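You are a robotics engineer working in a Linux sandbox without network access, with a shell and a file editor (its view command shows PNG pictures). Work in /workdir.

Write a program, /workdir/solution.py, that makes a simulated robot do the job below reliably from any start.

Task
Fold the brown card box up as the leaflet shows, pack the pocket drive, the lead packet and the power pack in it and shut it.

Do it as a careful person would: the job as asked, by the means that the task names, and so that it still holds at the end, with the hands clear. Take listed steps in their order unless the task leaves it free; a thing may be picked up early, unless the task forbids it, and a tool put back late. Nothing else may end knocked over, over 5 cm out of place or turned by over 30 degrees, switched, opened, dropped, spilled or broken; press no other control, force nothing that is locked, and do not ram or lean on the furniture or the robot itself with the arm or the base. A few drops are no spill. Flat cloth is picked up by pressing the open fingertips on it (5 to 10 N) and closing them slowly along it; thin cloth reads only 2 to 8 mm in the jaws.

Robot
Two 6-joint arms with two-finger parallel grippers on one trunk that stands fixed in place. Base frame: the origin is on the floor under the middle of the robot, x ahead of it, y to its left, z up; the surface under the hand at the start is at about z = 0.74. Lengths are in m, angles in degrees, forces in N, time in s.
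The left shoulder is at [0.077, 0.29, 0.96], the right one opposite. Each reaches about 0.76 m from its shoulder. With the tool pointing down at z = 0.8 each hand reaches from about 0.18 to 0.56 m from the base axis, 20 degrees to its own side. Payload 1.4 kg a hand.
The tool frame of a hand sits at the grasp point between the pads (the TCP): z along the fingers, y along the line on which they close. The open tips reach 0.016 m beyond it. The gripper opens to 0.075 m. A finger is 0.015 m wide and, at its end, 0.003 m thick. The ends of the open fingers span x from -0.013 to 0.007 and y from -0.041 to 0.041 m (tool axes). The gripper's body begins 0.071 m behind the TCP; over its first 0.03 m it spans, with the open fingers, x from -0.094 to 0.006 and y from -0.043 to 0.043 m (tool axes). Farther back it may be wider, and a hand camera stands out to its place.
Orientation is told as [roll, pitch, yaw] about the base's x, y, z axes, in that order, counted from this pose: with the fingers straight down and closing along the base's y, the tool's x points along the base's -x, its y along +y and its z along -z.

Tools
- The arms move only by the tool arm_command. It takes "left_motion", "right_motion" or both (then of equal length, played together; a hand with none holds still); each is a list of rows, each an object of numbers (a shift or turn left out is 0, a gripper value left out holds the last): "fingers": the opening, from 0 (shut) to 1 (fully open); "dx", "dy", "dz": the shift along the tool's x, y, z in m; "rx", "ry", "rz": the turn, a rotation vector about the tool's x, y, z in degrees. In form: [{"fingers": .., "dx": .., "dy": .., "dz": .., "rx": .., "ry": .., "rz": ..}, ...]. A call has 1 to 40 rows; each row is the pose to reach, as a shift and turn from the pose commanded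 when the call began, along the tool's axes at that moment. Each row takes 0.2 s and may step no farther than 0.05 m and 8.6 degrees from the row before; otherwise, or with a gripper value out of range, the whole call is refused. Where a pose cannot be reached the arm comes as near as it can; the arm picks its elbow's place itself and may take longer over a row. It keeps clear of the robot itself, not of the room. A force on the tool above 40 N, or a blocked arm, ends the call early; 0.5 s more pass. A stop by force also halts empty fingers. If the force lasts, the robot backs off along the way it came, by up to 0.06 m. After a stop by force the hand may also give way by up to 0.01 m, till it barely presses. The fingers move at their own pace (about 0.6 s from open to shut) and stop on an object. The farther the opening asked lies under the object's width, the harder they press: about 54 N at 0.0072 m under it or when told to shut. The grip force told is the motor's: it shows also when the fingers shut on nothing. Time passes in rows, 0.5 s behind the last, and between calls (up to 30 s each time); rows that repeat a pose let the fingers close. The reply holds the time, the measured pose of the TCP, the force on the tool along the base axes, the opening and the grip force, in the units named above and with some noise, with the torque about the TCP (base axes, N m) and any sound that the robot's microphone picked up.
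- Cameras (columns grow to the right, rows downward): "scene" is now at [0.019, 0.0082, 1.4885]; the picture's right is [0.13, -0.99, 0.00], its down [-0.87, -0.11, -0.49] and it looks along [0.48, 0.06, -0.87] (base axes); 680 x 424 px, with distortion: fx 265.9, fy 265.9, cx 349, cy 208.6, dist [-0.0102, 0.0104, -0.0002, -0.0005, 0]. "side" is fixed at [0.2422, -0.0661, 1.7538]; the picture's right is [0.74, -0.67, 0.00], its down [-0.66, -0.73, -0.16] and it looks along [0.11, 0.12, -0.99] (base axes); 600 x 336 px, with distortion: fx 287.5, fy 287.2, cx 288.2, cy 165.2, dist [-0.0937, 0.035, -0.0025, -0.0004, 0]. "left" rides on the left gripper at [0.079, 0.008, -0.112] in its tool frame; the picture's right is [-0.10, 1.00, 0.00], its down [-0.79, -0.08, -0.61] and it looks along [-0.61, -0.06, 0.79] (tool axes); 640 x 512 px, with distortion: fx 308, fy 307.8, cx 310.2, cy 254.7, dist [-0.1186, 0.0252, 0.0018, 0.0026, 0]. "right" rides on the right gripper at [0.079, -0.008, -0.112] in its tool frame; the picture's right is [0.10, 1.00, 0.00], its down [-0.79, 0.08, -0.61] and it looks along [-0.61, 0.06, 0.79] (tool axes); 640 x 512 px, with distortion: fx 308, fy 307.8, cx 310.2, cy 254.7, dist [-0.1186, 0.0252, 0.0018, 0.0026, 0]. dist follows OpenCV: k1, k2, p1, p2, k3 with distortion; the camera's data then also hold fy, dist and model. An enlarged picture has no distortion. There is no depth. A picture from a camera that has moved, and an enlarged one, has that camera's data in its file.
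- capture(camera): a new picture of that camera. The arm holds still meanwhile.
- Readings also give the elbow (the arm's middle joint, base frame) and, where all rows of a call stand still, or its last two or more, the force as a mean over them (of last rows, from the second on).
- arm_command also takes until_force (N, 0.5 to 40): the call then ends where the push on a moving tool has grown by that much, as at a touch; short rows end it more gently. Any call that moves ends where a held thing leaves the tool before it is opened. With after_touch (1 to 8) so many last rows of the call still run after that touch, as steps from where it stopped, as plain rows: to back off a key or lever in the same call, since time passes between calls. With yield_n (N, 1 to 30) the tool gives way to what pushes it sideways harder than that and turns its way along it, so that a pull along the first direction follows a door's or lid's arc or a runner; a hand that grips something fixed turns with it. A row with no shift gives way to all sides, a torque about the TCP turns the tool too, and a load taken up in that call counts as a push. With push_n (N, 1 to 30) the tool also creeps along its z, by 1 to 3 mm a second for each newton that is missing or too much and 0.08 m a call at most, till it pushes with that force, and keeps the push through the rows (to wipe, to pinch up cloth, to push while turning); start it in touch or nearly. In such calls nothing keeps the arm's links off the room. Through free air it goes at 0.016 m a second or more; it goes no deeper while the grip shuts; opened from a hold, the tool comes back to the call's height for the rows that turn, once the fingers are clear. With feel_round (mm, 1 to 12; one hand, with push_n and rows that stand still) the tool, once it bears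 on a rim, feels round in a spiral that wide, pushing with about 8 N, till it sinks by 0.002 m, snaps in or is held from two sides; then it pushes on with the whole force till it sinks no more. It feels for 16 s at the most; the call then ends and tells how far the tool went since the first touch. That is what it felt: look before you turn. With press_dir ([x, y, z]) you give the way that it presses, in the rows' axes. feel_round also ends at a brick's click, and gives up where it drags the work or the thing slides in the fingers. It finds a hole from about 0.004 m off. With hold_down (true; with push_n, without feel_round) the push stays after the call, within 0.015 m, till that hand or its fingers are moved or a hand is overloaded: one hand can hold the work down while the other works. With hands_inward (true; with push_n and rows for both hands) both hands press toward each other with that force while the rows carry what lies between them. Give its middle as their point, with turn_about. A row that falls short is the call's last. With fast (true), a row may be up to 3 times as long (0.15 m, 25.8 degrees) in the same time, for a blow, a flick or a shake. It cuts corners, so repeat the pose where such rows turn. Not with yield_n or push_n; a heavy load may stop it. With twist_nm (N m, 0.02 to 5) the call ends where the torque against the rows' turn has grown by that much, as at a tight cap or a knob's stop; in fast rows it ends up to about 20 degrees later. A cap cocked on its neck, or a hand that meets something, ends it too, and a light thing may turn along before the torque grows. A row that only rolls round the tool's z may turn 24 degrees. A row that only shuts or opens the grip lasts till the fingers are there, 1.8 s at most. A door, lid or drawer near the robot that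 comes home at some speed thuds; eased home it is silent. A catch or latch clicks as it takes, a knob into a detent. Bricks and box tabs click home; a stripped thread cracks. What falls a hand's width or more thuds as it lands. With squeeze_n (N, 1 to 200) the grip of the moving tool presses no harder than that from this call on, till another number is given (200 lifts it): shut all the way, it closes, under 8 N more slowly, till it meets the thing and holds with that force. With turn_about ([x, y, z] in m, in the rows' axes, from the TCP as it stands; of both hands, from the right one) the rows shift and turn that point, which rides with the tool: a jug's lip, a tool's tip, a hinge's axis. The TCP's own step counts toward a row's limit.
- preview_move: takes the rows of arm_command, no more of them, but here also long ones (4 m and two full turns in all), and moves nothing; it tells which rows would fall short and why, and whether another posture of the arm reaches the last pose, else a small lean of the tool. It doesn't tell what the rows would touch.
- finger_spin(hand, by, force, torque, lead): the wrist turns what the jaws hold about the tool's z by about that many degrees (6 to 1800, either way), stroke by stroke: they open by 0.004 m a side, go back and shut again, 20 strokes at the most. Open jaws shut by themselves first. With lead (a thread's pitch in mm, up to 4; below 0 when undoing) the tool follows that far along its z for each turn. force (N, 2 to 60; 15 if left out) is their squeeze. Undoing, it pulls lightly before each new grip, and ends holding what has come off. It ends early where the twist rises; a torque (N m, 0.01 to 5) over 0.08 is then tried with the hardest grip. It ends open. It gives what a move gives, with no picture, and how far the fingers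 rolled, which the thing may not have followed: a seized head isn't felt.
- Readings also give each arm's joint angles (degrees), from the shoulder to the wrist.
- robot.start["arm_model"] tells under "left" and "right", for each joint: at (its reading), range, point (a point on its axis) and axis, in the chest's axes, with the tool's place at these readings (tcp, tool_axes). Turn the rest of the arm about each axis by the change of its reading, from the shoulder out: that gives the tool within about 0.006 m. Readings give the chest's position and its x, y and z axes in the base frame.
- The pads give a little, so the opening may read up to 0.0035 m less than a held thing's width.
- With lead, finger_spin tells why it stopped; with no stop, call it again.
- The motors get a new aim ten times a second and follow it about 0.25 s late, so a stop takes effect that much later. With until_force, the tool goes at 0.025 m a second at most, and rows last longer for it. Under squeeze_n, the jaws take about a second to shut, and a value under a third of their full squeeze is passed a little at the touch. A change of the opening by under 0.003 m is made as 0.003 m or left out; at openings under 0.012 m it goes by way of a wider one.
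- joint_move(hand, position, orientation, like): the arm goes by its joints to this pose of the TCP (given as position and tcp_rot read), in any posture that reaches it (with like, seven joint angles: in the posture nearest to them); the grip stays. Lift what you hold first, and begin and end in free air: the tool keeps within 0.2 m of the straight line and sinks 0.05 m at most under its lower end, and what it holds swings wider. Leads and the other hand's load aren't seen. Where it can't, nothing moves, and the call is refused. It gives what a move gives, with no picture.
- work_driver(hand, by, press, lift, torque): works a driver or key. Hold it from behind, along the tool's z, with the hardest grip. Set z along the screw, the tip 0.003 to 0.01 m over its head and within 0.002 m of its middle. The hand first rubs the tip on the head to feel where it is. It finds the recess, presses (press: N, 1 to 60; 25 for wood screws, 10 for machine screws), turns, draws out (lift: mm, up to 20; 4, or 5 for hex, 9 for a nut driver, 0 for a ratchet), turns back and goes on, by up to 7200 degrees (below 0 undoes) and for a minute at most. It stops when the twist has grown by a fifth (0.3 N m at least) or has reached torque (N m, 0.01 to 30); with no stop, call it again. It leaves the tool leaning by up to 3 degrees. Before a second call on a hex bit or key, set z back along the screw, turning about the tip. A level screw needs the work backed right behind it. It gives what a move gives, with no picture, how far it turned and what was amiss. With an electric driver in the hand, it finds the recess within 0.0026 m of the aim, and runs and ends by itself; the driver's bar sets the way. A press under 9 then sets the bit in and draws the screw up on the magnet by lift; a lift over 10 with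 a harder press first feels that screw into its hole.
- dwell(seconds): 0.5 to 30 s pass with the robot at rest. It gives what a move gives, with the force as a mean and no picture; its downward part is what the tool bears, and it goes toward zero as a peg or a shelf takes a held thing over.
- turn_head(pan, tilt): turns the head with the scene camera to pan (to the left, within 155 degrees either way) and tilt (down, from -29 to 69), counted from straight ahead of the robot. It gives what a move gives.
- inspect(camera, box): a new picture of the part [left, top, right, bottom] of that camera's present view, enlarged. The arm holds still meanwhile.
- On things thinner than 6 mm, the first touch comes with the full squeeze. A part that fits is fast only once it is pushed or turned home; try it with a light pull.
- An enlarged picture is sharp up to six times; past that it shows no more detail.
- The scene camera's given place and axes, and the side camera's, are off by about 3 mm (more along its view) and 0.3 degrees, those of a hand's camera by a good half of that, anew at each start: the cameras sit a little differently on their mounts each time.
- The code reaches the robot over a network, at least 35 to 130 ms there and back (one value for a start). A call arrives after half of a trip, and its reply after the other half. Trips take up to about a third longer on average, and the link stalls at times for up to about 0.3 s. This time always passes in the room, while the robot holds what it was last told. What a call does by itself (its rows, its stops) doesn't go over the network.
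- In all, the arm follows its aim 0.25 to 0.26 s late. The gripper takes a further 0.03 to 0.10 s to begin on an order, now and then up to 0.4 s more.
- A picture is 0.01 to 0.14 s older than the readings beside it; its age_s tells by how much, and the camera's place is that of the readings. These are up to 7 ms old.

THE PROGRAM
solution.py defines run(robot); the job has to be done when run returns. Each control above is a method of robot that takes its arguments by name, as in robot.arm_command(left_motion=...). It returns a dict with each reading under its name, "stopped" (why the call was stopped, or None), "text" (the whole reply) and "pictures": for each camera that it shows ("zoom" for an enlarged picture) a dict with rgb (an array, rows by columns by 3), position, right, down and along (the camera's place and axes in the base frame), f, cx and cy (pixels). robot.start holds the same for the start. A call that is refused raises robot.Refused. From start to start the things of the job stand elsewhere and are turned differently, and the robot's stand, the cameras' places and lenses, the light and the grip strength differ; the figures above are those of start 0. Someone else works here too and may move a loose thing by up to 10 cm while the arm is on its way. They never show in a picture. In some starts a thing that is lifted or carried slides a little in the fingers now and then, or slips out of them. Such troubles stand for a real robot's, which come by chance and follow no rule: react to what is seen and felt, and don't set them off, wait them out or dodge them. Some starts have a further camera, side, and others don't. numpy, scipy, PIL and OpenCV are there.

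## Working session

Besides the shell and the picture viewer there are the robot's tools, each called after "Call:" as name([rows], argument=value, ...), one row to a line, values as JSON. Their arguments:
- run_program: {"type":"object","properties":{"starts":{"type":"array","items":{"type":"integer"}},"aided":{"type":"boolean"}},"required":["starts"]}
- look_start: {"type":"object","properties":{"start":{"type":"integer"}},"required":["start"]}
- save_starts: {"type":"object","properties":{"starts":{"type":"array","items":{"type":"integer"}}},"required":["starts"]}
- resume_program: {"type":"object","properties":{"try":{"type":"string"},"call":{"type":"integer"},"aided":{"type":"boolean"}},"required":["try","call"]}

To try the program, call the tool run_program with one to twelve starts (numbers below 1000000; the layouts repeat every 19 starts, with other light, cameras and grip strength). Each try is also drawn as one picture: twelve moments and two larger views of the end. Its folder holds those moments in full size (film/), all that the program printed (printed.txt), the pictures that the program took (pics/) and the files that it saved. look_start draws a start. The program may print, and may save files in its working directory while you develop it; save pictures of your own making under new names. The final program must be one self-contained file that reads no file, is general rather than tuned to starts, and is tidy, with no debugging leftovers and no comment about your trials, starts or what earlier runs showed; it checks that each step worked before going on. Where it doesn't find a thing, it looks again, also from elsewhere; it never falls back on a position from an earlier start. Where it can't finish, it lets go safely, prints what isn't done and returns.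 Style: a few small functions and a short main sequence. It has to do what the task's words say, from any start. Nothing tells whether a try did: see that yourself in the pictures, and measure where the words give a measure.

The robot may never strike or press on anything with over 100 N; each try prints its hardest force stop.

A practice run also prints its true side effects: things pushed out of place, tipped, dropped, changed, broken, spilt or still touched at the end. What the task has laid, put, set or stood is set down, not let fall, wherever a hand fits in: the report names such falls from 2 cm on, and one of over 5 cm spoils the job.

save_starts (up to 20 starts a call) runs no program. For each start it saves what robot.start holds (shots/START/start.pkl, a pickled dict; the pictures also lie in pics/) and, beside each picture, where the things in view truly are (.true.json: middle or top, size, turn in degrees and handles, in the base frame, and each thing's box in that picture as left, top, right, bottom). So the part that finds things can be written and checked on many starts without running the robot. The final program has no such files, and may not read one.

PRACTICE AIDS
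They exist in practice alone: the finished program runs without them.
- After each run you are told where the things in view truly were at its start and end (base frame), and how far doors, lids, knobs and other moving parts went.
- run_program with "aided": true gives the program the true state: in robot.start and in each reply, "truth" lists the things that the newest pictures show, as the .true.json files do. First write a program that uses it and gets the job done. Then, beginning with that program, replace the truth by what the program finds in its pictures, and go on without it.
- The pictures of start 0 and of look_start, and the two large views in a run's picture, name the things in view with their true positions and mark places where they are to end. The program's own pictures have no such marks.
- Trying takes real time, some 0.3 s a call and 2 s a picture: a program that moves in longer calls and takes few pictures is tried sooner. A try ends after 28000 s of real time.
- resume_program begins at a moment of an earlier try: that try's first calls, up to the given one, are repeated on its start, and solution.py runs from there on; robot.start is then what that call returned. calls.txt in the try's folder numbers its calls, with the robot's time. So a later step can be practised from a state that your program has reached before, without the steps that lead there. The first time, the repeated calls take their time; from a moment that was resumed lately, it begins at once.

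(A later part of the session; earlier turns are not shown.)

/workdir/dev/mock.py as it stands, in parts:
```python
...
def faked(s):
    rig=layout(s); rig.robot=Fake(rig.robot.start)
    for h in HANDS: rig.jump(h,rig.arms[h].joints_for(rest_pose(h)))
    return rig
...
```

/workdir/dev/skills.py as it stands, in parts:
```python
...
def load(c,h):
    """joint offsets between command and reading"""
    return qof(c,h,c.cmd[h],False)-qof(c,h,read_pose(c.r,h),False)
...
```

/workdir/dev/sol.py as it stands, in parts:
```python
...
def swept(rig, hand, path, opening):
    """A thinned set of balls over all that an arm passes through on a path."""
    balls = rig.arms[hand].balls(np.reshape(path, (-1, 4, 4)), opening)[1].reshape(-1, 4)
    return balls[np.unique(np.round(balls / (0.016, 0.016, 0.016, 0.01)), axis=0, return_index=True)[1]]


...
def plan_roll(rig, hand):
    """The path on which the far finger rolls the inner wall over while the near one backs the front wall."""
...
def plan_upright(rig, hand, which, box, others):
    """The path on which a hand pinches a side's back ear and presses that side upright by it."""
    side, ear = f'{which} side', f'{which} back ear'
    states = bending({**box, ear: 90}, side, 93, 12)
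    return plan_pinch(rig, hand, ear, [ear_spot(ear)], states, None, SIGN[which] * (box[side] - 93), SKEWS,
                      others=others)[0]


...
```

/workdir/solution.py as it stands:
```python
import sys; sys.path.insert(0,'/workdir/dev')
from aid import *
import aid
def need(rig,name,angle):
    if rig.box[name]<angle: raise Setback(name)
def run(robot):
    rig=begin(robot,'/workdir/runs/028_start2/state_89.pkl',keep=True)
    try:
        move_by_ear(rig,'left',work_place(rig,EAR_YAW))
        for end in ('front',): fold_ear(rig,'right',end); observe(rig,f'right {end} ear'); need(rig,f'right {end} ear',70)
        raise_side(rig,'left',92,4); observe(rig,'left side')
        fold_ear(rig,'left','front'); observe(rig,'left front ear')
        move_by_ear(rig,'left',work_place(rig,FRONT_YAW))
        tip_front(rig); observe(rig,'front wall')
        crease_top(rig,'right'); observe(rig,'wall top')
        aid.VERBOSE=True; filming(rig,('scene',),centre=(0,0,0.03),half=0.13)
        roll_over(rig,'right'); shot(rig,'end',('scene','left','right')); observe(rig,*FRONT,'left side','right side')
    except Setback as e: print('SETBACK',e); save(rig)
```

```bash
cd /workdir; cat dev/src/40*.py; cat dev/aid.py dev/mock.py
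```

```text
# ---------------------------------------------------------------- seeing

def project(lens, camera, points):
    local = (points - camera[:3, 3]) @ camera[:3, :3]
    return local[..., :2] / np.maximum(local[..., 2:], 0.01) * lens['f'] + (lens['cx'], lens['cy'])


class View:
    """A picture as brightness, redness and yellowness beyond the mat's; blank behind the arms."""

    def __init__(self, picture, camera, balls):
        self.lens, self.camera = picture, camera
        logs = np.log(cv2.GaussianBlur(picture['rgb'].astype(np.float32), (0, 0), 0.9) + 6)
        self.colour = logs @ np.float32([[1 / 3, 1, 0], [1 / 3, -1, 1], [1 / 3, 0, -1]])
        green = (self.colour[..., 2] - self.colour[..., 1] > 0.17) & (self.colour[..., 1] < 0) & (self.colour[..., 0] > 4)
        self.colour -= np.median(self.colour[green], 0) if green.mean() > 0.02 else np.float32((4.8, -0.18, 0.06))
        depths = (balls[:, :3] - camera[:3, 3]) @ camera[:3, 2]
        for ball, depth in zip(balls, depths):
            if depth > 2.5 * ball[3] + 0.02:
                centre = self.pixels(ball[:3]).astype(int).tolist()
                cv2.circle(self.colour, centre, int((ball[3] + 0.003) / depth * picture['f']), [np.nan] * 3, -1)

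    def pixels(self, points):
        return project(self.lens, self.camera, points)

    def sample(self, pixels):
        return cv2.remap(self.colour, pixels.astype(np.float32), None, cv2.INTER_LINEAR, borderValue=[np.nan] * 3)


def take_view(rig, camera, points):
    """A picture of the part of a camera's field that holds these points."""
    frame = rig.head if camera == 'scene' else rig.arms[camera].camera(rig.joints(camera))
    lens = rig.lenses[camera]
    pixels, size = project(lens, frame, points), np.array(lens['rgb'].shape[1::-1])
    half = size * min((np.ptp(pixels, axis=0) / size).max() * 0.55, 0.5)
    middle = np.clip((pixels.min(0) + pixels.max(0)) / 2, half, size - half)
    reply = rig.robot.inspect(camera=camera, box=np.r_[middle - half, middle + half].astype(int).tolist())
    balls = np.concatenate([rig.arms[hand].balls(rig.tool(hand), rig.opening[hand])[1] for hand in HANDS])
    return View(reply['pictures']['zoom'], frame, balls)


def outline_samples(step=0.005):
    """Points along each panel's outline, with the panel's number and the outward direction."""
    samples = []
    for number, (*_, outline) in enumerate(PANELS.values()):
        sense = np.sign(cv2.contourArea(outline.astype(np.float32), True))
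        for a, b in zip(outline, np.roll(outline, -1, 0)):
            count = int(np.linalg.norm(b - a) / step)
            outward = unit(((b - a)[1], (a - b)[0], 0)) * sense
            samples += [(number, (*(a + (b - a) * (k + 0.5) / count), CARD / 2), outward) for k in range(count)]
    return [np.array(column) for column in zip(*samples)]


OWNER, OUTLINE, OUTWARD = outline_samples()


def outline_points(frames, local=OUTLINE):
    frames = np.array(list(frames.values()))[OWNER]
    return np.einsum('nij,nj->ni', frames[:, :3, :3], local) + frames[:, :3, 3]


def visible_edges(view, frames, blockers):
    """Which outline samples show as edges, where on the card they lie, their pixels and normals."""
    axes = np.array(list(frames.values()))[OWNER, :3, :3]
    points, outward = outline_points(frames), np.einsum('nij,nj->ni', axes, OUTWARD)
    sight = view.camera[:3, 3] - points
    face = np.sign((sight * axes[:, :, 2]).sum(1)) * ((sight * outward).sum(1) < 0)
    local = OUTLINE + np.outer(face, Z * CARD / 2)
    blocks = [panel_block(name, frame) for name, frame in frames.items()] + list(blockers)
    into, halves = inv(np.array([block[0] for block in blocks])), np.array([block[1] for block in blocks])[:, None]
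    covered = (np.abs(carry(into, points + outward * 0.0035)) < halves).all(-1)
    start = carry(into, points + unit(sight) * 0.005)
    ray = carry(into, view.camera[:3, 3])[:, None] - start + 1e-12
    a, b = (halves - start) / ray, (-halves - start) / ray
    covered |= np.maximum(np.minimum(a, b).max(-1), 0) < np.minimum(np.maximum(a, b).min(-1), 1)
    covered[OWNER, np.arange(len(OWNER))] = False
    points = outline_points(frames, local)
    pixels = view.pixels(points)
    along = view.pixels(points + np.cross(axes[:, :, 2], outward) * 0.001) - pixels
    normals = unit(along[:, ::-1] * (1, -1) + 1e-9)
    normals *= np.sign((normals * (view.pixels(points + outward * 0.001) - pixels)).sum(1))[:, None]
    return ~covered.any(0), local, pixels, normals


def like_card(colour):
    return ramp(np.abs(colour[..., 1] - 0.38), 0.17, 0.11) * ramp(colour[..., 2], 0.04, 0.12)


def edge_strength(view, pixels, normals, reach):
    """For each whole offset along the normals, how much the picture looks like an edge of card."""
    offsets = np.arange(-reach - 3, reach + 4)
    colours = view.sample(pixels[:, None] + normals[:, None] * offsets[:, None])
    step = np.linalg.norm((colours[:, 2:-4] - colours[:, 4:-2]) * (0.6, 2, 1), axis=-1)
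    return like_card(colours[:, :-6]) * step / (step + 0.12)


def fit_edges(views, scene, spread, reaches, blockers=()):
    """Fit the values that `scene` turns into panel frames; also give the share of edges found."""
    values = np.zeros(len(spread))
    for reach in reaches:
        frames, matches, expected = scene(values), [], 0
        for view in views:
            shown, local, pixels, normals = visible_edges(view, frames, blockers)
            strength = edge_strength(view, pixels, normals, reach)
            shown &= np.isfinite(strength[:, reach])
            strength = np.nan_to_num(strength)
            best = (strength * (1 - 0.3 * np.linspace(-1, 1, 2 * reach + 1) ** 2))[:, 1:-1].argmax(1) + 1
            before, peak, after = np.take_along_axis(strength, best[:, None] + [-1, 0, 1], 1).T
            offset = best - reach + np.clip((before - after) / (2 * (before + after - 2 * peak) - 1e-6), -1, 1)
            found = shown & (peak > 0.35)
            matches.append((view, found, local, (pixels + normals * offset[:, None])[found], normals[found]))
            expected += shown.sum()

        def residual(values):
            frames = scene(values)
            return np.concatenate([((view.pixels(outline_points(frames, local)[found]) - goal) * normals).sum(1)
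                                   for view, found, local, goal, normals in matches])

        misfit, scale = residual(values), reach / 3
        slope = np.array([residual(values + step) - misfit for step in np.diag(spread) * 1e-3]).T * 1e3
        change = np.zeros(len(spread))
        for _ in range(5):
            weight = 0.1 / (scale ** 2 + (misfit + slope @ change) ** 2)
            change = -np.linalg.solve(slope.T @ (slope * weight[:, None]) + np.eye(len(spread)),
                                      slope.T @ (weight * misfit) + values / spread)
        values = values + change * spread
    return values, (np.abs(misfit + slope @ change) < 2).sum() / max(expected, 1)


def edge_score(views, frames, blockers, reach=2):
    """How well the pictures bear out the edges of these panel frames."""
    score = 0
    for view in views:
        shown, _, pixels, normals = visible_edges(view, frames, blockers)
        score += np.nansum(edge_strength(view, pixels, normals, reach).max(1)[shown] - 0.4)
    return score


def locate(view, parts, near, reach, turns, step):
    """The level pose around `near` at which each part's silhouette stands out most in its likeness."""
    size = int((max(np.linalg.norm(corners, axis=-1).max() for _, corners in parts) * 1.2 + 0.03) / step)
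    count, eye, results = int(reach / step), view.camera[:3, 3], []
    axis = np.arange(-size - count, size + count + 1) * step
    ground = np.stack(np.meshgrid(axis + near[0, 3], axis + near[1, 3], [TABLE]), -1)[:, :, 0]
    colours = view.sample(view.pixels(ground))
    pictures = [np.nan_to_num(likeness(colours)).astype(np.float32) for likeness, _ in parts]
    for angle in turns:
        fit = 1
        for picture, (_, corners) in zip(pictures, parts):
            points = carry(near @ pose(turn(Z, angle)), corners)
            shadows = eye + (points - eye) * (TABLE - eye[2]) / (points[..., 2:] - eye[2])
            mask = np.zeros((2 * size + 1,) * 2, np.float32)
            for shadow in np.round(((shadows - near[:3, 3])[..., :2] / step + size) * 8).astype(np.int32):
                cv2.fillConvexPoly(mask, cv2.convexHull(shadow), 1.0, shift=3)
            ring = cv2.dilate(mask, np.ones((2 * round(0.006 / step) + 1,) * 2)) - mask
            fit = fit * np.maximum(cv2.matchTemplate(picture, mask / mask.sum() - ring / ring.sum(), cv2.TM_CCORR), 0)
        _, score, _, (column, row) = cv2.minMaxLoc(fit)
        results.append((score, (column - count) * step, (row - count) * step, angle))
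    score, x, y, angle = max(results)
    return shifted(near @ pose(turn(Z, angle)), (x, y, 0)), score


def ramp(value, none, full):
    return np.clip((value - none) / (full - none), 0, 1)


def like_mat(colour):
    return ramp(np.hypot(colour[..., 1], colour[..., 2]), 0.14, 0.08)


def like_orange(colour):
    return ramp(colour[..., 1], 0.45, 0.6) * ramp(colour[..., 2], 0.2, 0.35)


def like_blue(colour):
    return ramp(colour[..., 1], -0.15, -0.4) * ramp(colour[..., 2], -0.2, -0.45)


def like_plain(colour):
    return ramp(np.hypot(colour[..., 1] - 0.15, colour[..., 2] + 0.08), 0.2, 0.1)


def like_white(colour):
    return like_plain(colour) * ramp(colour[..., 0], -0.7, 0.4)


def like_black(colour):
    return np.maximum(like_plain(colour) * 0.4, ramp(colour[..., 0], -0.2, -1.4)) * (1 - like_orange(colour))


def slab(low, high, width, bottom, top):
    return np.array([list(itertools.product((low, high), (-width / 2, width / 2), (bottom, top)))]) / 1000


# Each thing's size, the score from which it counts as seen, and the parts that it is known by.
THINGS = {
    'pocket drive': ((0.098, 0.054, 0.017), 0.05, [(like_orange, slab(-48, 48, 53, 2, 16)),
                                                   (like_plain, slab(-40, 40, 42, 17, 17))]),
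    'lead packet': ((0.1, 0.042, 0.022), 0.05, [(like_white, slab(-28, 50, 42, 0, 22)),
                                                (like_blue, slab(-50, -28, 42, 22, 22))]),
    'power pack': ((0.06, 0.042, 0.026), 0.05, [(like_black, slab(-30, 30, 42, 0, 26)),
                                                (like_white, slab(-21, 21, 24, 26, 26))])}


def square(frame, half, height=0.0):
    return frame[:3, 3] + np.array(list(itertools.product((-half, half), (-half, half), (0, height))))


def spot_thing(view, name, near, reach):
    """A thing's pose on its base and its score, searched around a pose."""
    for reach, turns, step in ((reach, range(0, 360, 8), 0.003), (0.012, range(-8, 9, 2), 0.001)):
        near, score = locate(view, THINGS[name][2], near, reach, turns, step)
    return near, score


def find_blank(rig):
    """Find the flat blank and, by it, how the head's camera truly sits."""
    ahead = flat_pose(0.42, 0, 0)
    view = take_view(rig, 'scene', square(ahead, 0.33))
    rough = locate(view, [(like_card, card_corners(flat_box(np.eye(4))))], ahead, 0.2, range(-42, 43, 3), 0.003)[0]
    view = take_view(rig, 'scene', card_corners(flat_box(rough)).reshape(-1, 3))
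    values, share = fit_edges([view], lambda values: panel_frames(flat_box(rough @ twist(values))),
                              [0.02, 0.02, 0.006, 0.006, 0.006, 0.1], (16, 10, 6, 4, 3), [rig.fixtures['plate']])
    if share < 0.6:
        raise Setback('the flat box is not in view')
    seen = rough @ twist(values)
    rig.box = flat_box(flat_pose(seen[0, 3], seen[1, 3], yaw_of(seen)))
    rig.head = rig.place @ inv(seen) @ rig.head
    return share


def fence_mat(rig, near, far, right, left):
    """Note the free part of the mat, and keep the hands off what stands round it."""
    rig.mat = near, far, right, left
    rig.fixtures.update(leaflet=between((far, -1, 0), (2, 1, 1.2)),
                        poster=between((far - 0.05, left + 0.02, 0), (2, 1, 1.2)),
                        leads=between((0, left + 0.04, 0), (2, 1, TABLE + 0.01)),
                        hub=between((0, left + 0.14, 0), (2, 1, TABLE + 0.1)))


def find_mat(rig):
    """Measure the mat between its side edges and up to the leaflet behind the blank."""
    corners = card_corners(rig.box).reshape(-1, 3)
    xs, ys = (rig.place[i, 3] + np.arange(low, 0.42, 0.002) for i, low in enumerate((-0.1, -0.42)))
    ground = np.stack(np.meshgrid(xs, ys, [TABLE], indexing='ij'), -1)[:, :, 0]
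    view = take_view(rig, 'scene', ground[::20, ::20].reshape(-1, 3))
    green = like_mat(view.sample(view.pixels(ground))) > 0.5
    across = ys[green[xs < corners[:, 0].max()].mean(0) > 0.15]
    middle = np.median(across[[0, -1]]) if len(across) else np.nan
    if not 0.45 < np.ptp(across if len(across) else 0) < 0.57:
        raise Setback('the mat is not in view')
    bare = green[:, np.abs(ys - middle) < 0.18].mean(1) < 0.15
    far = xs[(bare & (xs > corners[:, 0].max() - 0.01)).argmax()]
    fence_mat(rig, corners[:, 0].min(), max(far, corners[:, 0].max()), across[0], across[-1])
    TRACE('mat', np.array(rig.mat) * 1e3)


def sighting(rig, hand, search):
    """The joints and the true pose of a hand's camera, measured on the flat blank."""
    view = take_view(rig, hand, card_corners(rig.box).reshape(-1, 3))

    def scene(values):
        return panel_frames(flat_box(view.camera @ twist(values) @ inv(view.camera) @ rig.place))

    starts = [np.radians((0, 0, 0, a, b, 0)) for a, b in itertools.product(np.arange(-search, search + 1), repeat=2)]
    first = max(starts, key=lambda values: edge_score([view], scene(values), (), 5))
    values, share = fit_edges([view], lambda values: scene(values + first), [0.012] * 3 + [0.05] * 3,
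                              (24, 16, 12, 8, 6, 4, 3, 3), [rig.fixtures['plate']])
    return (rig.joints(hand), view.camera @ inv(twist(values + first))), share


def survey_poses(rig, hand, count=7):
    """Widely different tool poses from which a hand's camera sees the blank."""
    arm = rig.arms[hand]
    tools = pose(orientations(45)[0], carry(rig.place, (0.03, 0.03 * SIGN[hand], 0)), carry(arm.mount, (0, -0.09, 0.3)))
    slack, balls = arm.balls(tools, MAX_OPENING)
    tools = tools[(slack > 10) & ((tools @ arm.mount)[:, 2, 2] < -0.4)
                  & (crowding(balls, obstacles(rig, rig.box), others=standing(rig, OTHER[hand])) <= 0)]
    joints = arm.inverse(tools)[0] * (2, 2, 2, 1, 1, 0.6)
    picks = [np.linalg.norm(joints - joints.mean(0), axis=1).argmin()]
    while len(picks) < count:
        picks.append(np.linalg.norm(joints[:, None] - joints[picks], axis=-1).min(1).argmax())
    return tools[picks[:1] + sorted(picks[1:], key=lambda k: SIGN[hand] * joints[k, 5])]


def calibrate(rig, hand):
    """Learn where a hand truly is for its readings, by looking at the blank from several poses."""
    samples = []
    for tool in survey_poses(rig, hand):
        travel(rig, hand, tool)
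        rig.play()
        sample, share = sighting(rig, hand, 3 if samples else 8)
        TRACE('sight', share, mismatch(sample[1], rig.arms[hand].camera(sample[0])) * 1e3)
        if share > 0.6:
            samples.append(sample)
            misfits = rig.arms[hand].calibrate(samples)
    TRACE('misfits', misfits * 1e3, rig.arms[hand].errors * 1e3)
    travel(rig, hand, rest_pose(hand))
    if len(samples) < 4:
        raise Setback(f'the {hand} hand does not see the box')


def observe(rig, *creases):
    """Measure where the box is and how far its creases are bent; the named ones may be anywhere."""
    corners = card_corners(rig.box).reshape(-1, 3)
    points = np.concatenate([corners + 0.03 * sense for sense in (1, -1)] + [square(rig.place, 0.1, 0.07)])
    views = [take_view(rig, camera, points) for camera in ('scene',) + HANDS]
    blockers = [rig.fixtures['plate'], *rig.things.values()]

    def changed(values):
        return {'floor': rig.place @ flat_pose(*values[:3], 0),
                **{name: rig.box[name] + change for name, change in zip(CREASES, values[3:])}}

    def refine(bend, reaches):
        values, share = fit_edges(views, lambda values: panel_frames(changed(values)),
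                                  [0.01, 0.01, 3] + [bend] * len(CREASES), reaches, blockers)
        rig.box = changed(values)
        return share

    refine(0.5, (16, 10, 6))
    for crease in creases:
        rig.box[crease] = max(range(0, 121, 3), key=lambda angle: edge_score(
            views, panel_frames({**rig.box, crease: angle}), blockers))
    share = refine(6, (8, 5, 4, 3))
    TRACE('observe', rig, share)
    return share


def find_things(rig, names):
    view = take_view(rig, 'scene', square(rig.place @ pose(place=0.08 * X), 0.34))
    for name in names:
        size, least, _ = THINGS[name]
        frame, score = spot_thing(view, name, rig.place @ pose(place=0.08 * X), 0.36)
        TRACE('thing', name, score, frame[:2, 3] * 1e3, yaw_of(frame))
        if score < least:
            raise Setback(f'the {name} is not in view')
        rig.things[name] = shifted(frame, Z * size[2] / 2), np.array(size) / 2
"""practice only: truth and printing"""
import pickle, sys, time
import sol
from sol import *
np.set_printoptions(precision=1,suppress=True,linewidth=200)
ITEMS={'pocket drive':(0.098,0.054,0.017),'lead packet':(0.1,0.042,0.022),'power pack':(0.06,0.042,0.026)}
SH=lambda n:''.join(w[0] for w in n.split()) if ' ' in n else n
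def truth(r):
    B=None;ang={};things={};z=None
    for t in r.get('truth') or []:
        n=t['name'].replace('brown card box ','').replace('lid wing','wing').replace('lid flap','flap')
        if n=='brown card box': B=flat_pose(*t['centre'][:2],t['yaw']+90); z=(t['centre'][2],t['tilt'])
        elif 'now' in t: ang[n]=t['now']
        elif n in ITEMS: things[n]=(pose(turn(Z,t['yaw']),t['centre']),np.array(ITEMS[n])/2)
    return B,ang,things,z
def fmt(x):
    if isinstance(x,(float,np.floating)): return f'{x:.2f}' if abs(x)<2 else f'{x:.1f}'
    return str(x)
VERBOSE=False
def describe(rig,tool):
    L=inv(rig.place)@tool; f=lambda v:','.join(str(int(round(x))) for x in v)
    return f'up {f(-L[:2,2]*100)} cam {f(L[:2,0]*100)} tip {f(carry(L,TIP)*1e3)}'
def trace(*a):
    if a[0]=='observe':
        rig=a[1]; B,ang,_,z=truth(rig.reading); t=f'{rig.n} SEEN {a[2]:.2f} '+angles_text(rig.box)+f' at {rig.place[:2,3]*1e3} {yaw_of(rig.place):.1f}'
        bad={k:v for k,v in ang.items() if abs(v-rig.box[k])>3}
        if bad: t+=' TRUE '+' '.join(f'{SH(k)}={v:.0f}' for k,v in bad.items())
        print(t); save(rig)
    elif a[0]=='plan': print(f'  plan {a[2][0]} {SH(a[3])} {a[4]:.0f}',describe(a[1],a[5][2]),'|',a[6] is not None and describe(a[1],a[6]))
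    elif a[0]=='push':
        if VERBOSE: print('   push',*map(fmt,a[1:]))
    else: print(*map(fmt,a))
def angles_text(ang): return ' '.join(f'{SH(k)}={v:.0f}' for k,v in sorted(ang.items()) if k!='floor' and abs(v)>2.5)
def say(rig,tag,r=None):
    B,ang,_,z=truth(r or rig.reading); t=f'{rig.n} {tag}: TRUE '+angles_text(ang)
    if B is not None and rig.box:
        D=inv(rig.place)@B; t+=f' box {D[:2,3]*1e3} {yaw_of(D):.0f}'+(f' {z}' if z[1] or z[0]>0.7425 else '')
    print(t)
def save(rig):
    pickle.dump({k:v for k,v in rig.__dict__.items() if k not in('robot','note','reading')},open(f'state_{rig.n}.pkl','wb'))
def begin(robot,state=None,keep=False):
    if state:
        rig=Rig.__new__(Rig); rig.__dict__.update(pickle.load(open(state,'rb'))); rig.robot=robot; rig.queue={h:[] for h in HANDS}; rig.reading=robot.start if 'left_position' in robot.start else robot.dwell(seconds=0.5); rig.n+='left_position' not in robot.start
    else:
        rig=Rig(robot); rig.n=0
    def note(r):
        Rig.note(rig,r); rig.n+=1
        for l in r['text'].split('\n'):
            if any(w in l for w in('sound','click','thud','heard')): print('   ',rig.n,l[:200])
        return r
    rig.note=note; sol.TRACE=trace
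    if True:
        plain=sol.take_view
        def kept(rig,camera,points):
            v=plain(rig,camera,points); rig.n+=1
            if not keep: return v
            balls=np.concatenate([rig.arms[h].balls(rig.tool(h),rig.opening[h])[1] for h in HANDS])
            lens=dict(v.lens); lens['rgb']=cv2.imencode('.png',lens['rgb'])[1]
            pickle.dump(dict(name=camera,lens=lens,camera=v.camera,balls=balls,box=rig.box and dict(rig.box),things=dict(rig.things),truth=rig.reading.get('truth')),open(f'view_{rig.n:04d}.pkl','wb'))
            return v
        sol.take_view=kept
    return rig
def load_view(path):
    d=pickle.load(open(path,'rb')); d['lens']['rgb']=cv2.imdecode(d['lens']['rgb'],1)
    return View(d['lens'],d['camera'],d['balls']),d
def overlay(view,box,blocks=(),scale=1):
    im=view.lens['rgb'][:,:,::-1].copy(); im[np.isnan(view.colour[...,0]),0]=160
    im=cv2.resize(im,None,fx=scale,fy=scale,interpolation=cv2.INTER_CUBIC)
    shown,_,px,nn=visible_edges(view,panel_frames(box),blocks)
    good=np.nan_to_num(edge_strength(view,px,nn,2)).max(1)>0.35
    for p,g in zip(px[shown],good[shown]): cv2.circle(im,tuple(((p+.5)*scale).astype(int).tolist()),1,(0,255,255) if g else (0,0,255),-1)
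    for c in block_corners(blocks): cv2.polylines(im,[cv2.convexHull((view.pixels(c)*scale).astype(np.int32))],True,(255,0,255),1)
    return im
def shot(rig,tag,cams=('scene',),centre=(-0.06,0,0.03),half=0.12):
    """zoomed pictures of the box, saved as shot_N_tag_cam.png"""
    P=square(rig.place@pose(place=centre),half,0.02)
    for cam in cams:
        if cam=='side' and 'side' not in rig.lenses: continue
        frame=rig.head if cam=='scene' else given_camera(rig.lenses['side']) if cam=='side' else rig.arms[cam].camera(rig.joints(cam))
        lens=rig.lenses[cam]; px=project(lens,frame,P); size=np.array(lens['rgb'].shape[1::-1])
        h=size*min((np.ptp(px,axis=0)/size).max()*0.5,0.5); m=np.clip((px.min(0)+px.max(0))/2,h,size-h)
        r=rig.robot.inspect(camera=cam,box=np.r_[m-h,m+h].astype(int).tolist()); rig.n+=1
        cv2.imwrite(f'shot_{rig.n:03d}_{tag}_{cam}.png',r['pictures']['zoom']['rgb'][:,:,::-1])
    say(rig,tag,r)
def filming(rig,cams=('scene',),**k):
    """a picture after each push"""
    def tr(*a):
        trace(*a)
        if a[0] in('push','rolled'): shot(rig,f'{a[0]}',cams,**k)
    sol.TRACE=tr
"""offline planning checks"""
import sys; sys.path.insert(0,'/workdir/dev')
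from aid import *
import json
def layout(s):
    st=pickle.load(open(f'/workdir/shots/{s}/start.pkl','rb')); t=json.load(open(f'/workdir/shots/{s}/pics/000_scene.true.json')); t=t if isinstance(t,list) else t['things']
    rig=Rig(type('R',(),{'start':st})); place,_,rig.things,_=truth({'truth':t}); rig.box=flat_box(place)
    C=card_corners(rig.box); fence_mat(rig,C[...,0].min(),max(C[...,0].max()+0.01,0.64),place[1,3]-0.255,place[1,3]+0.255)
    return rig
def attempt(f,*a,**k):
    try: return f'{f(*a,**k)[0]:4.0f}'
    except Setback: return '   -'
def blame(rig,hand,path,opening,states,touch=()):
    """worst obstacle at each step of a path"""
    slack,balls=rig.arms[hand].balls(path,opening); out=[]
    margin=np.r_[np.clip(0.002-(hand_balls(0)[:,2]-TIP[2])*0.16,0,0.02),[0.025]*6]
    for k in range(len(path)):
        blocks={**rig.fixtures,**rig.things,**panel_blocks(states[min(k,len(states)-1)])}; w=(-9,)
        for n,b in blocks.items():
            d=1-(block_distance(balls[k,:,:3],b)-balls[k,:,3])/margin
            if n in touch: d[:FINGER_BALLS]=0
            elif n=='table' or n in PANELS and abs(b[0][2,3]-TABLE)<CARD: d[:FINGER_BALLS]-=0.003/margin[:FINGER_BALLS]
            if d.max()>w[0]: w=(d.max(),SH(str(n)),d.argmax()-FINGER_BALLS)
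        out.append(f'{w[0]:.1f}:{w[1]}#{w[2]}' if w[0]>0 else '.')
    return f'slack {slack.min():.0f} '+' '.join(out)
class Fake:
    """a robot that goes exactly where it is told; counts time"""
    def __init__(s,start):
        s.start=start; s.t=0; s.T={h:pose(Rotation.from_euler('xyz',start[f'{h}_tcp_rot'],degrees=True).as_matrix()@DOWN,start[f'{h}_position']) for h in HANDS}; s.w={h:.075 for h in HANDS}; s.log=[]
    def reply(s):
        r={'text':'','stopped':None,'t':s.t}
        for h in HANDS: r[f'{h}_position']=s.T[h][:3,3]; r[f'{h}_tcp_rot']=Rotation.from_matrix(s.T[h][:3,:3]@DOWN).as_euler('xyz',degrees=True); r[f'{h}_width']=s.w[h]; r[f'{h}_contact_force']=[0,0,0]
        return r
    def dwell(s,seconds): s.t+=seconds+.6; return s.reply()
    def joint_move(s,hand,position,orientation,**k):
        s.T[hand]=pose(Rotation.from_euler('xyz',orientation,degrees=True).as_matrix()@DOWN,position); s.t+=1; return s.reply()
    def arm_command(s,**k):
        ns=set()
        for h in HANDS:
            rows=k.get(f'{h}_motion')
            if rows is None: continue
            ns.add(len(rows)); P=np.eye(4)
            for r in rows:
                Q=twist([r['dx'],r['dy'],r['dz'],*np.radians([r['rx'],r['ry'],r['rz']])]); m=mismatch(Q,P); P=Q
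                assert np.linalg.norm(m[:3])<=.05 and np.degrees(np.linalg.norm(m[3:]))<=8.6 and 0<=r['fingers']<=1,m
            s.T[h]=s.T[h]@P; s.w[h]=rows[-1]['fingers']*.075
        assert len(ns)==1 and 0<min(ns)<=40,ns
        s.t+=.2*min(ns)+.6; return s.reply()
def faked(s):
    rig=layout(s); rig.robot=Fake(rig.robot.start)
    for h in HANDS: rig.jump(h,rig.arms[h].joints_for(rest_pose(h)))
    return rig
def canon(cx,cy,yaw=0,**ang):
    rig=faked(0); rig.box={**flat_box(flat_pose(cx,cy,yaw)),**ang}; fence_mat(rig,cx-0.17,max(cx+0.3,0.64),cy-0.255,cy+0.255)
    for n,(u,v) in {'pocket drive':(-0.02,-0.25),'lead packet':(0.12,-0.25),'power pack':(0.05,0.25)}.items():
        rig.things[n]=flat_pose(cx+u,cy+v,0,TABLE+rig.things[n][1][2]),rig.things[n][1]
    rig.robot.t=0; sol.TRACE=trace
    return rig
def go(f,rig,*a,**k):
    t=rig.robot.t; t0=time.time()
    try: f(rig,*a,**k); print(f'      sim {rig.robot.t-t:.0f}s cpu {time.time()-t0:.1f}')
    except Setback as e: print('  SETBACK',e)
EARS={f'{h} {e} ear':90 for h in HANDS for e in('front','back')}
def cost(f,rig,*a,**k):
    """planning only"""
    class Done(Exception): pass
    def tr(*x):
        if x[0]=='plan': raise Done(x[4],x)
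    sol.TRACE=tr
    try: f(rig,*a,**k); return '  ok'
    except Done as e: return f'{e.args[0]:4.0f}'
    except Setback: return '   -'
def posed(cx,cy,yaw,far=0.65,**ang):
    rig=canon(cx,cy,yaw,**ang); rig.things={}; rig.fixtures['leaflet']=between((max(far,card_corners(rig.box)[...,0].max()+.01),-1,0),(2,1,1.2)); del rig.fixtures['poster']; return rig
```

View /tmp/s.png

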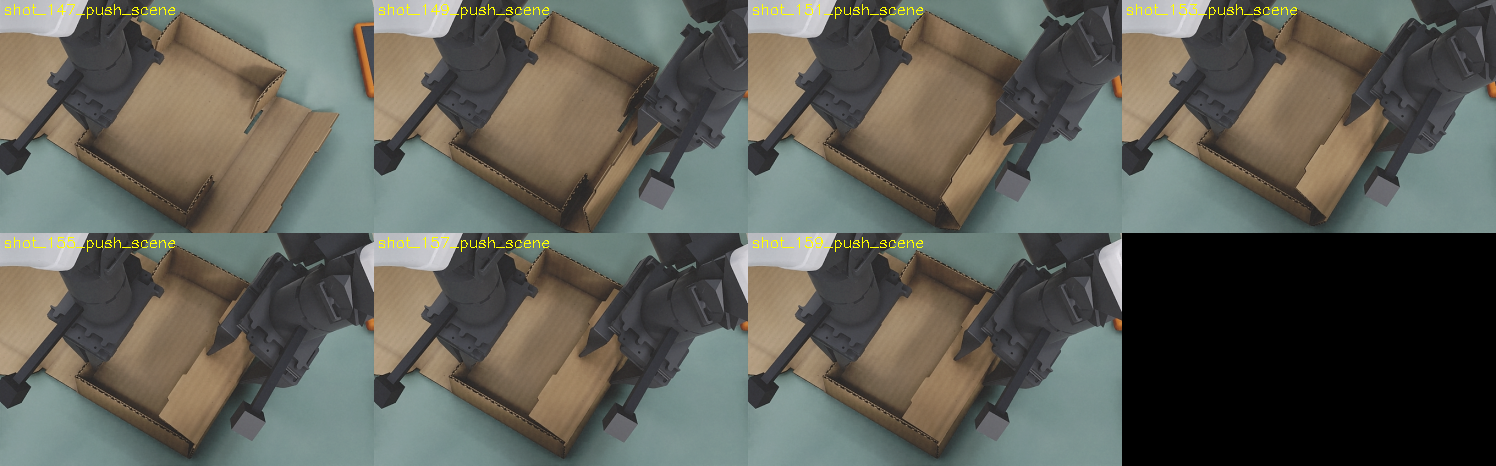

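```bash
cd /workdir; tail -40 runs/029_start2/printed.txt; ls runs/029_start2 | head -80; ls start0/pics; cat dev/model.py | head -40
```

```text
  plan l lbe 2 up 7,1 cam 0,100 tip 72,124,23 | False
94 SEEN 0.94 lbe=84 rbe=92 rs=70 at [322.7 -50.6] 3.8
  plan r rfe 41 up 0,0 cam -72,69 tip -115,-117,25 | up 2,34 cam -100,7 tip 0,0,3
levers [44, 43, 35, 37, 40, 44, 41, 43, 44, 44]
103 SEEN 0.92 lbe=84 rbe=91 rfe=98 rs=70 at [323.9 -50.8] 3.9
  plan l lbe 40 up 0,44 cam 0,90 tip 71,112,28 | up -51,-13 cam 41,-91 tip 0,0,4
113 SEEN 0.90 lbe=86 ls=49 rbe=92 rfe=97 rs=70 at [323.8 -57.3] 0.8
  plan l lfe 47 up 17,0 cam -76,-63 tip -117,127,18 | up -18,-17 cam -98,3 tip 0,-25,3
levers [45, 43, 37, 40, 44, 44, 46, 44, 45, 45]
122 SEEN 0.88 lbe=87 lfe=95 ls=43 rbe=91 rfe=97 rs=70 at [324.6 -57.4] 0.7
  plan l lbe 2 up 5,-6 cam -4,100 tip 72,95,32 | False
127 SEEN 0.89 lbe=86 lfe=94 ls=40 rbe=91 rfe=95 rs=69 rw=3 wt=3 at [364.7 -50.8] 50.4
  plan l lbe 51 up -12,34 cam 0,94 tip 65,93,57 | up -59,-28 cam -80,27 tip -87,0,5
136 SEEN 0.86 fw=23 lbe=87 lfe=93 ls=40 rbe=92 rfe=94 rs=69 rw=3 at [369.2 -48.8] 51.6
  plan r iw 88 up -49,-18 cam -2,98 tip -163,-45,7 | up 14,11 cam -85,53 tip -87,0,3
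levers [43, 42, 36, 36]
144 SEEN 0.85 fw=15 iw=8 lbe=87 lfe=92 ls=40 rbe=91 rfe=93 rs=68 rw=4 wt=24 at [370.5 -45.7] 52.7 TRUE iw=1 wt=35
  plan r fw 0 up -25,0 cam 0,100 tip -109,0,65 | False
  plan l lbe 22 up 0,43 cam 0,90 tip 71,84,32 | False
   push held
147 push: TRUE fw=14 lbe=90 lfe=92 ls=90 rbe=92 rfe=95 rs=71 wt=35 box [ 3.3 -3.1] 0
   push 0 [-3.7 -2.  -2.6] [1.8 2.4 0.5]
149 push: TRUE fw=43 iw=6 lbe=90 lfe=92 ls=91 rbe=92 rfe=95 wt=57 box [ 4.7 -3.3] 0
   push 1 [-1.4  2.  -0.4] [ 1.6  3.  -3.3]
151 push: TRUE fw=55 iw=8 lbe=91 lfe=92 ls=91 rbe=92 rfe=95 wt=63 box [ 5.3 -4.1] 1
   push 2 [-3.1 -0.2 -0.4] [ 1.1  3.6 -5.7]
153 push: TRUE fw=70 iw=9 lbe=92 lfe=92 ls=92 rfe=95 rs=71 wt=70 box [ 6.7 -4.3] 2
   push 3 [-3.1  0.1 -0. ] [-0.1  2.8 -7.7]
155 push: TRUE fw=85 iw=9 lbe=92 lfe=92 ls=92 rfe=118 rs=77 wt=74 box [ 6.7 -4.3] 2
   push 4 [-1.9  0.5 -1.3] [-1.3  1.9 -9.3]
157 push: TRUE fw=90 iw=9 lbe=92 lfe=92 ls=92 rfe=128 rs=83 wt=76 box [ 6.7 -4.3] 2
   push 5 [ 0.9  1.1 -3.3] [ -2.    1.9 -11.4]
159 push: TRUE fw=91 iw=10 lbe=92 lfe=95 ls=92 rfe=132 rs=92 wt=84 box [ 6.7 -4.3] 2
SETBACK a hand was stopped: stopped in row 2 (right hand): the force on the tool passed its limit at 46 N (the readings are from after the stop); the commanded pose is now the measured one
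calls.txt
film
film.png
pics
printed.txt
shot_147_push_scene.png
shot_149_push_scene.png
shot_151_push_scene.png
shot_153_push_scene.png
shot_155_push_scene.png
shot_157_push_scene.png
shot_159_push_scene.png
solution.py
state_103.pkl
state_113.pkl
state_122.pkl
state_127.pkl
state_136.pkl
state_144.pkl
state_160.pkl
state_94.pkl
view_0092.pkl
view_0093.pkl
view_0094.pkl
view_0101.pkl
view_0102.pkl
view_0103.pkl
view_0111.pkl
view_0112.pkl
view_0113.pkl
view_0120.pkl
view_0121.pkl
view_0122.pkl
view_0125.pkl
view_0126.pkl
view_0127.pkl
view_0134.pkl
view_0135.pkl
view_0136.pkl
view_0142.pkl
view_0143.pkl
view_0144.pkl
000_left.json
000_left.png
000_right.json
000_right.png
000_scene.json
000_scene.png
000_side.json
000_side.png
from base import *
TH=0.0026
def _m(P): return [(u,-v) for u,v in P]
def _sym(P): return P+_m(P)[::-1]
# name: parent, hinge point (u,v), hinge axis, outline (mm)
_side=[(-70.6,96.7),(-71.4,99.8),(-71.4,139.4),(71.4,139.4),(71.4,99.8),(70.6,96.7)]
_fe=[(-70.6,99.8),(-126.2,99.8),(-126.2,127.8),(-106,137.8),(-70.6,137.8)]
_be=[(70.6,99.8),(70.6,137.8),(101.6,137.8),(121.4,127.5),(121.4,99.8)]
_wing=[(123.5,92),(125.5,100),(131.5,108),(143,116.5),(161.5,126.6),(234.7,126.6),(247.5,92)]
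PANELS={
 'base':(None,(0,0),(1,0),_sym([(-74,96.7),(74,96.7)])),
 'ls':('base',(0,96.7),(1,0),_side), 'rs':('base',(0,-96.7),(-1,0),_m(_side)[::-1]),
 'lfe':('ls',(-70.6,0),(0,1),_fe), 'rfe':('rs',(-70.6,0),(0,1),_m(_fe)[::-1]),
 'lbe':('ls',(70.6,0),(0,-1),_be), 'rbe':('rs',(70.6,0),(0,-1),_m(_be)[::-1]),
 'fw':('base',(-74,0),(0,1),_sym([(-117,98.2),(-74,98.2)])),
 'wt':('fw',(-116.5,0),(0,1),_sym([(-124,93.6),(-117,93.8)])),
 'iw':('wt',(-123.8,0),(0,1),_sym([(-164.5,36),(-167.5,38),(-167.5,69),(-164.5,71),(-164.5,91),(-124,93.6)])),
 'bw':('base',(74,0),(0,-1),_sym([(74,96.6),(117.2,96.6)])),
 'lid':('bw',(116.5,0),(0,-1),_sym([(117.2,93),(254.6,93)])),
 'lw':('lid',(0,92),(1,0),_wing), 'rw':('lid',(0,-92),(-1,0),_m(_wing)[::-1]),
 'flap':('lid',(253.7,0),(0,-1),_sym([(254,86.4),(289.4,75.6)])),
}
def frames(ang):
    F={}
    for n,(par,h,ax,_) in PANELS.items():
        if par is None: F[n]=np.eye(4); continue
        R=rot([ax[0],ax[1],0],ang.get(n,0.)); c=np.array([h[0]/1e3,h[1]/1e3,TH/2])
        F[n]=F[par]@T(R,c-R@c)
    return F
def flat_outline(step=0.004):
    """points and outward normals of the flat blank's free edges"""
    polys={n:np.array(v[3],np.float32) for n,v in PANELS.items()}
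    P,N=[],[]
    for n,Q in polys.items():
        for a,b in zip(Q,np.roll(Q,-1,0)):
            L=np.linalg.norm(b-a); k=int(L/1e3/step)
            if k<1: continue
            nn=np.array([-(b-a)[1],(b-a)[0]])/L
            for s in (np.arange(k)+.5)/k:
                p=a+(b-a)*s
```

View /workdir/start0/pics/000_scene.png

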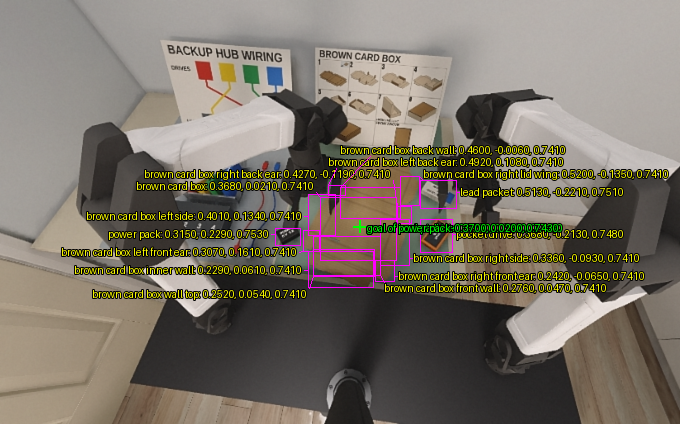

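```bash
cd /workdir; cat runs/014_start0/printed.txt | tail -30; grep -h -E "SEEN|TRUE" runs/026_start2/printed.txt runs/027_start2/printed.txt runs/028_start2/printed.txt | cut -c1-150 | tail -60
```

```text
11 rel: rbe=20 rs=1 box [0. 0.] 0 (0.741, 0)
15 ear: rbe=162 box [0. 0.] 0 (0.741, 0)
16 ear rel: rbe=84 box [0. 0.] 0 (0.741, 0)
20 grip: r at [  71.3 -120.3   22.7] aim [  70.6 -120.6   23.4] F [ 1.7  1.5 -0.8] rbe=91 box [0. 0.] 0 (0.741, 0)
22 s 10 [-1.7  0.4 11. ]: rbe=90 rs=1 box [0. 0.] 0 (0.742, 0)
23 s 20 [-2.7  2.5 13.6]: rbe=90 rs=2 box [0. 0.] 0 (0.743, 1)
24 s 30 [-3.3  5.5  8. ]: rbe=90 rs=1 box [1.  0.3] 0 (0.746, 2)
25 s 40 [-4.1  7.   6.7]: rbe=91 rs=15 box [0.8 4.4] 1 (0.743, 1)
26 s 50 [-4.7  8.2  5.9]: rbe=91 rs=23 box [0.5 5.4] 1 (0.742, 0)
27 s 60 [-5.   9.3  0.5]: rbe=91 rs=32 box [0.5 5.4] 1 (0.741, 0)
28 s 70 [-4.9  9.7 -4.4]: rbe=90 rs=44 box [0.5 5.4] 1 (0.741, 0)
29 s 80 [-4.8  7.7 -3.3]: rbe=90 rs=62 box [0.5 5.4] 1 (0.741, 0)
30 s 88 [-4.2  6.4 -6.7]: rbe=90 rs=65 box [0.5 5.4] 1 (0.741, 0)
31 s 88 [-4.1  4.9 -7.2]: rbe=90 rs=68 box [0.5 5.4] 1 (0.741, 0)
33 rel: rbe=84 fw=1 ls=1 rs=32 lfe=1 box [0.5 5.4] 1 (0.741, 0)
40 push 0 [0.8 3.3 1.1]: rs=77 rbe=84 box [0.5 5.4] 1 (0.741, 0)
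40    held [0.8 3.3 1.1]: rs=77 rbe=84 box [0.5 5.4] 1 (0.741, 0)
42    rel: rs=38 rbe=84 box [0.5 5.4] 1 (0.741, 0)
46 push 10 [ 0.2  3.9 -1.1]: rs=76 rbe=84 box [0.5 5.4] 1 (0.741, 0)
47    held [ 0.2  3.9 -1.1]: rs=76 rbe=84 box [1.5 5.6] 1 (0.741, 0)
49    rel: rs=43 rbe=84 box [1.5 5.6] 1 (0.741, 0)
53 push 30 [-0.9  7.3 -8.2]: rs=75 rbe=84 box [1.5 5.6] 1 (0.741, 0)
54    held [-0.6  6.4 -6.6]: rs=75 rbe=84 box [1.5 5.6] 1 (0.741, 0)
56    rel: rs=43 rbe=84 box [1.5 5.6] 1 (0.741, 0)
60 push 90 [-0.6  4.8 -3.7]: rs=76 rbe=84 box [1.5 5.6] 1 (0.741, 0)
63    held [-0.4  4.2 -2.5]: rs=76 rbe=84 box [1.5 5.6] 1 (0.741, 0)
65    rel: rs=43 rbe=84 box [1.5 5.6] 1 (0.741, 0)
69 push 300 [-1.2  6.5 -5.8]: rs=75 rbe=84 box [1.5 5.6] 1 (0.741, 0)
79    held [-0.7  4.8 -3. ]: rs=76 rbe=84 box [1.2 6.6] 1 (0.741, 0)
81    rel: rs=43 rbe=84 box [1.2 6.6] 1 (0.741, 0)
72 SEEN 0.82 lbe=86 rs=25 at [324. -43.] -9.4
81 SEEN 0.94 lbe=86 rbe=-10 rfe=-8 rs=83 at [324.2 -43.1] -9.3 TRUE rfe=-12
90 SEEN 0.91 lbe=86 rbe=-11 rs=84 at [323.4 -41.4] -9.6
100 SEEN 0.85 lbe=87 rbe=91 rs=77 at [322.8 -41.1] -9.6
110 SEEN 0.84 lbe=87 ls=52 rbe=91 rs=76 at [323.9 -41.4] -9.8
119 SEEN 0.87 lbe=88 lfe=92 ls=45 rbe=91 rs=75 wt=3 at [325.2 -40.6] -9.8
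124 SEEN 0.85 lbe=86 lfe=91 ls=44 rbe=91 rs=76 rw=3 wt=3 at [359.5 -50.4] 49.2
84 push: TRUE lbe=88 rbe=-12 rs=90 box [3.8 0.7] 0
87 push: TRUE lbe=88 rbe=-12 rfe=13 rs=96 box [3.8 0.7] 0
90 push: TRUE lbe=88 rbe=-12 rfe=15 rs=99 box [3.6 1.7] 0
93 push: TRUE fw=-3 lbe=88 rbe=-12 rfe=15 rs=105 box [4.6 1.9] 0 (0.742, 1)
96 push: TRUE fw=-7 iw=4 lbe=88 rbe=-12 rfe=16 rs=118 box [4.6 1.9] 0 (0.744, 2)
99 push: TRUE lbe=88 rbe=-12 rs=85 box [4.4 2.8] 0
102 push: TRUE lbe=88 rbe=-12 rs=85 box [4.4 2.8] 0
105 push: TRUE lbe=88 rbe=-12 rs=85 box [4.4 2.8] 0
108 push: TRUE lbe=88 rbe=-12 rs=85 box [4.4 2.8] 0
111 push: TRUE lbe=88 rbe=-12 rs=85 box [4.4 2.8] 0
116 SEEN 0.94 lbe=86 rbe=-11 rfe=3 rs=84 at [324.5 -41.6] -9.5
80 SEEN 0.90 lbe=86 rs=79 at [323.7 -43. ] -9.4
89 SEEN 0.88 lbe=86 rbe=91 rs=70 at [324.  -42.8] -9.4
98 SEEN 0.90 lbe=86 rbe=91 rfe=12 rs=79 at [323.8 -43.3] -9.4
```

```bash
cd /workdir; cat runs/014_start0/solution.py | tail -40
```

```text
import sys; sys.path.insert(0,'/workdir/dev')
from skills import *
def run(robot):
    c=Ctl(robot,pickle.load(open('/workdir/dev/cal0.pkl','rb'))); B=c.B; c.pics=robot.start['pictures']
    c.sync(); c.shot()
    hold(c,'left',(-0.02,0.02),(0,30),22)
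    e=Edge(c,'right','rbe',(0.111,-0.1328),(0.46,-0.89)); e.engage(7)
    c.go(right=[e.pose(a,N=7,Ft=1.5*min(1,a/30)) for a in (8,16,25,35,45,55,65,75)],step=0.006)
    c.go(right=e.pose(75,0.025,0),step=0.03); c.say('rel')
    if c.ang['rbe']<12: return
    def E(a,r,dz=0):
        a=np.radians(a); return tool(B,[0.0706+r*np.cos(a)+0.0013*np.sin(a),-0.119,0.0013+r*np.sin(a)+dz],75,(20,-10),(0,-0.003,0.016))
    c.go(right=E(3,0.07,0.07),fingers={'right':0}); c.go(right=[E(6,0.07),E(6,0.042)],step=0.01)
    c.shot((0.08,-0.11,0.02),0.12)
    c.go(right=[E(a,0.04) for a in range(20,161,10)],step=0.01); c.say('ear')
    c.go(right=[E(a,0.04) for a in range(160,59,-10)],step=0.01); c.say('ear rel')
    def G(s,dz=0):
        F=frames({'rs':s,'rbe':90})['rbe']
        return tool(B,app(F,[0.0706+0.03,-0.122,0.0013])+[0,0,dz],90,(0,-10),(0,0,0.008))
    c.go(right=E(60,0.04,0.05)); c.go(right=G(0,0.06),fingers={'right':0.5}); c.go(right=G(0),step=0.01)
    c.go(right=[G(0)]*5,fingers={'right':0},opts=dict(squeeze_n=12)); c.say('grip','right')
    c.shot((0.05,-0.11,0.02),0.12)
    for s in (10,20,30,40,50,60,70,80,88,88):
        servo(c,'right',G(s)); c.say(f's {s} {force(c,"right")}',keys=['rs','rbe'])
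    c.go(right=[c.aim('right')]*3,fingers={'right':0.5}); c.go(right=G(88,0.06)); c.say('rel')
    def S(a,r=0.034,dz=0):
        F=frames({'rs':a})['rs']
        return tool(B,app(F,[0,-0.0967-r,0])+[0,0,dz],0,(0,-25),(0,0.003,0.016))
    c.go(right=S(5,0.06,0.07),fingers={'right':0}); c.go(right=[S(8,0.06),S(12,0.036)],step=0.01)
    c.shot((0.0,-0.1,0.02),0.12)
    for t in (0,10,30,90,300):
        c.go(right=[S(a) for a in range(20,71,10)],step=0.01)
        for a in (80,88,88): servo(c,'right',S(a))
        c.say(f'push {t} {force(c,"right")}',keys=['rs','rbe'])
        for _ in range(int(np.ceil(t/30))): c.wait(min(t,30))
        c.say(f'   held {force(c,"right")}',keys=['rs','rbe'])
        c.go(right=[S(a) for a in range(80,19,-10)],step=0.006); c.wait(3); c.say('   rel',keys=['rs','rbe'])
```

```bash
cd /workdir
cat > /tmp/t5.py <<'E'
import sys; sys.path.insert(0,'/workdir/dev')
from mock import *
rig=faked(2); d=pickle.load(open('/workdir/runs/029_start2/state_144.pkl','rb'))
for k in('box','things','fixtures','mat'): setattr(rig,k,d[k])
sol.TRACE=trace
path,op,pts,states=plan_roll(rig,'right')
print(len(path),len(states),op*1e3)
box={**states[5],'left side':88}
try: plan_upright(rig,'left','right',box,swept(rig,'right',path[5:],0.03))
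except Setback as e: print(e)
E
python /tmp/t5.py; ls runs/026_start2/*.pkl runs/028_start2/*.pkl | grep state; cat runs/028_start2/solution.py; cat runs/026_start2/solution.py
```

```text
  plan r fw 0 up -25,0 cam 0,100 tip -109,0,65 | False
12 10 [13.  13.  13.  41.7 44.2 41.1 39.  31.  21.2 13. ]
  plan l rbe 46 up 25,50 cam 23,80 tip 68,-76,25 | False
runs/026_start2/state_100.pkl
runs/026_start2/state_110.pkl
runs/026_start2/state_119.pkl
runs/026_start2/state_124.pkl
runs/026_start2/state_127.pkl
runs/026_start2/state_72.pkl
runs/026_start2/state_81.pkl
runs/026_start2/state_90.pkl
runs/028_start2/state_80.pkl
runs/028_start2/state_89.pkl
runs/028_start2/state_98.pkl
import sys; sys.path.insert(0,'/workdir/dev')
from aid import *
import aid
def need(rig,name,angle):
    if rig.box[name]<angle: raise Setback(name)
def run(robot):
    rig=begin(robot,'/workdir/runs/026_start2/state_72.pkl',keep=True)
    try:
        fold_side(rig); observe(rig,'right side')
        for end in ('back','front'): fold_ear(rig,'right',end); observe(rig,f'right {end} ear'); need(rig,f'right {end} ear',70)
        raise_side(rig,'left',92,4); observe(rig,'left side')
        fold_ear(rig,'left','front'); observe(rig,'left front ear')
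        move_by_ear(rig,'left',work_place(rig,FRONT_YAW))
        tip_front(rig); observe(rig,'front wall')
        crease_top(rig,'right'); observe(rig,'wall top')
        aid.VERBOSE=True; filming(rig,('scene',),centre=(0,0,0.03),half=0.13)
        roll_over(rig,'right'); shot(rig,'end',('scene','left','right')); observe(rig,*FRONT,'left side','right side')
    except Setback as e: print('SETBACK',e); save(rig)
import sys; sys.path.insert(0,'/workdir/dev')
from aid import *
import aid
def run(robot):
    rig=begin(robot,'/workdir/runs/023_start2/state_62.pkl',keep=True)
    try:
        tip_side(rig); observe(rig,'right side','back wall')
        fold_side(rig); observe(rig,'right side')
        for end in ('front','back'): fold_ear(rig,'right',end); observe(rig,f'right {end} ear')
        raise_side(rig,'left',92,4); observe(rig,'left side')
        fold_ear(rig,'left','front'); observe(rig,'left front ear')
        move_by_ear(rig,'left',work_place(rig,FRONT_YAW))
        tip_front(rig); observe(rig,'front wall')
        crease_top(rig,'right'); observe(rig,'wall top')
        aid.VERBOSE=True; filming(rig,('scene',),centre=(0,0,0.03),half=0.13)
        roll_over(rig,'right'); shot(rig,'end',('scene','left','right')); observe(rig,*FRONT,'left side','right side')
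    except Setback as e: print('SETBACK',e); save(rig)
```

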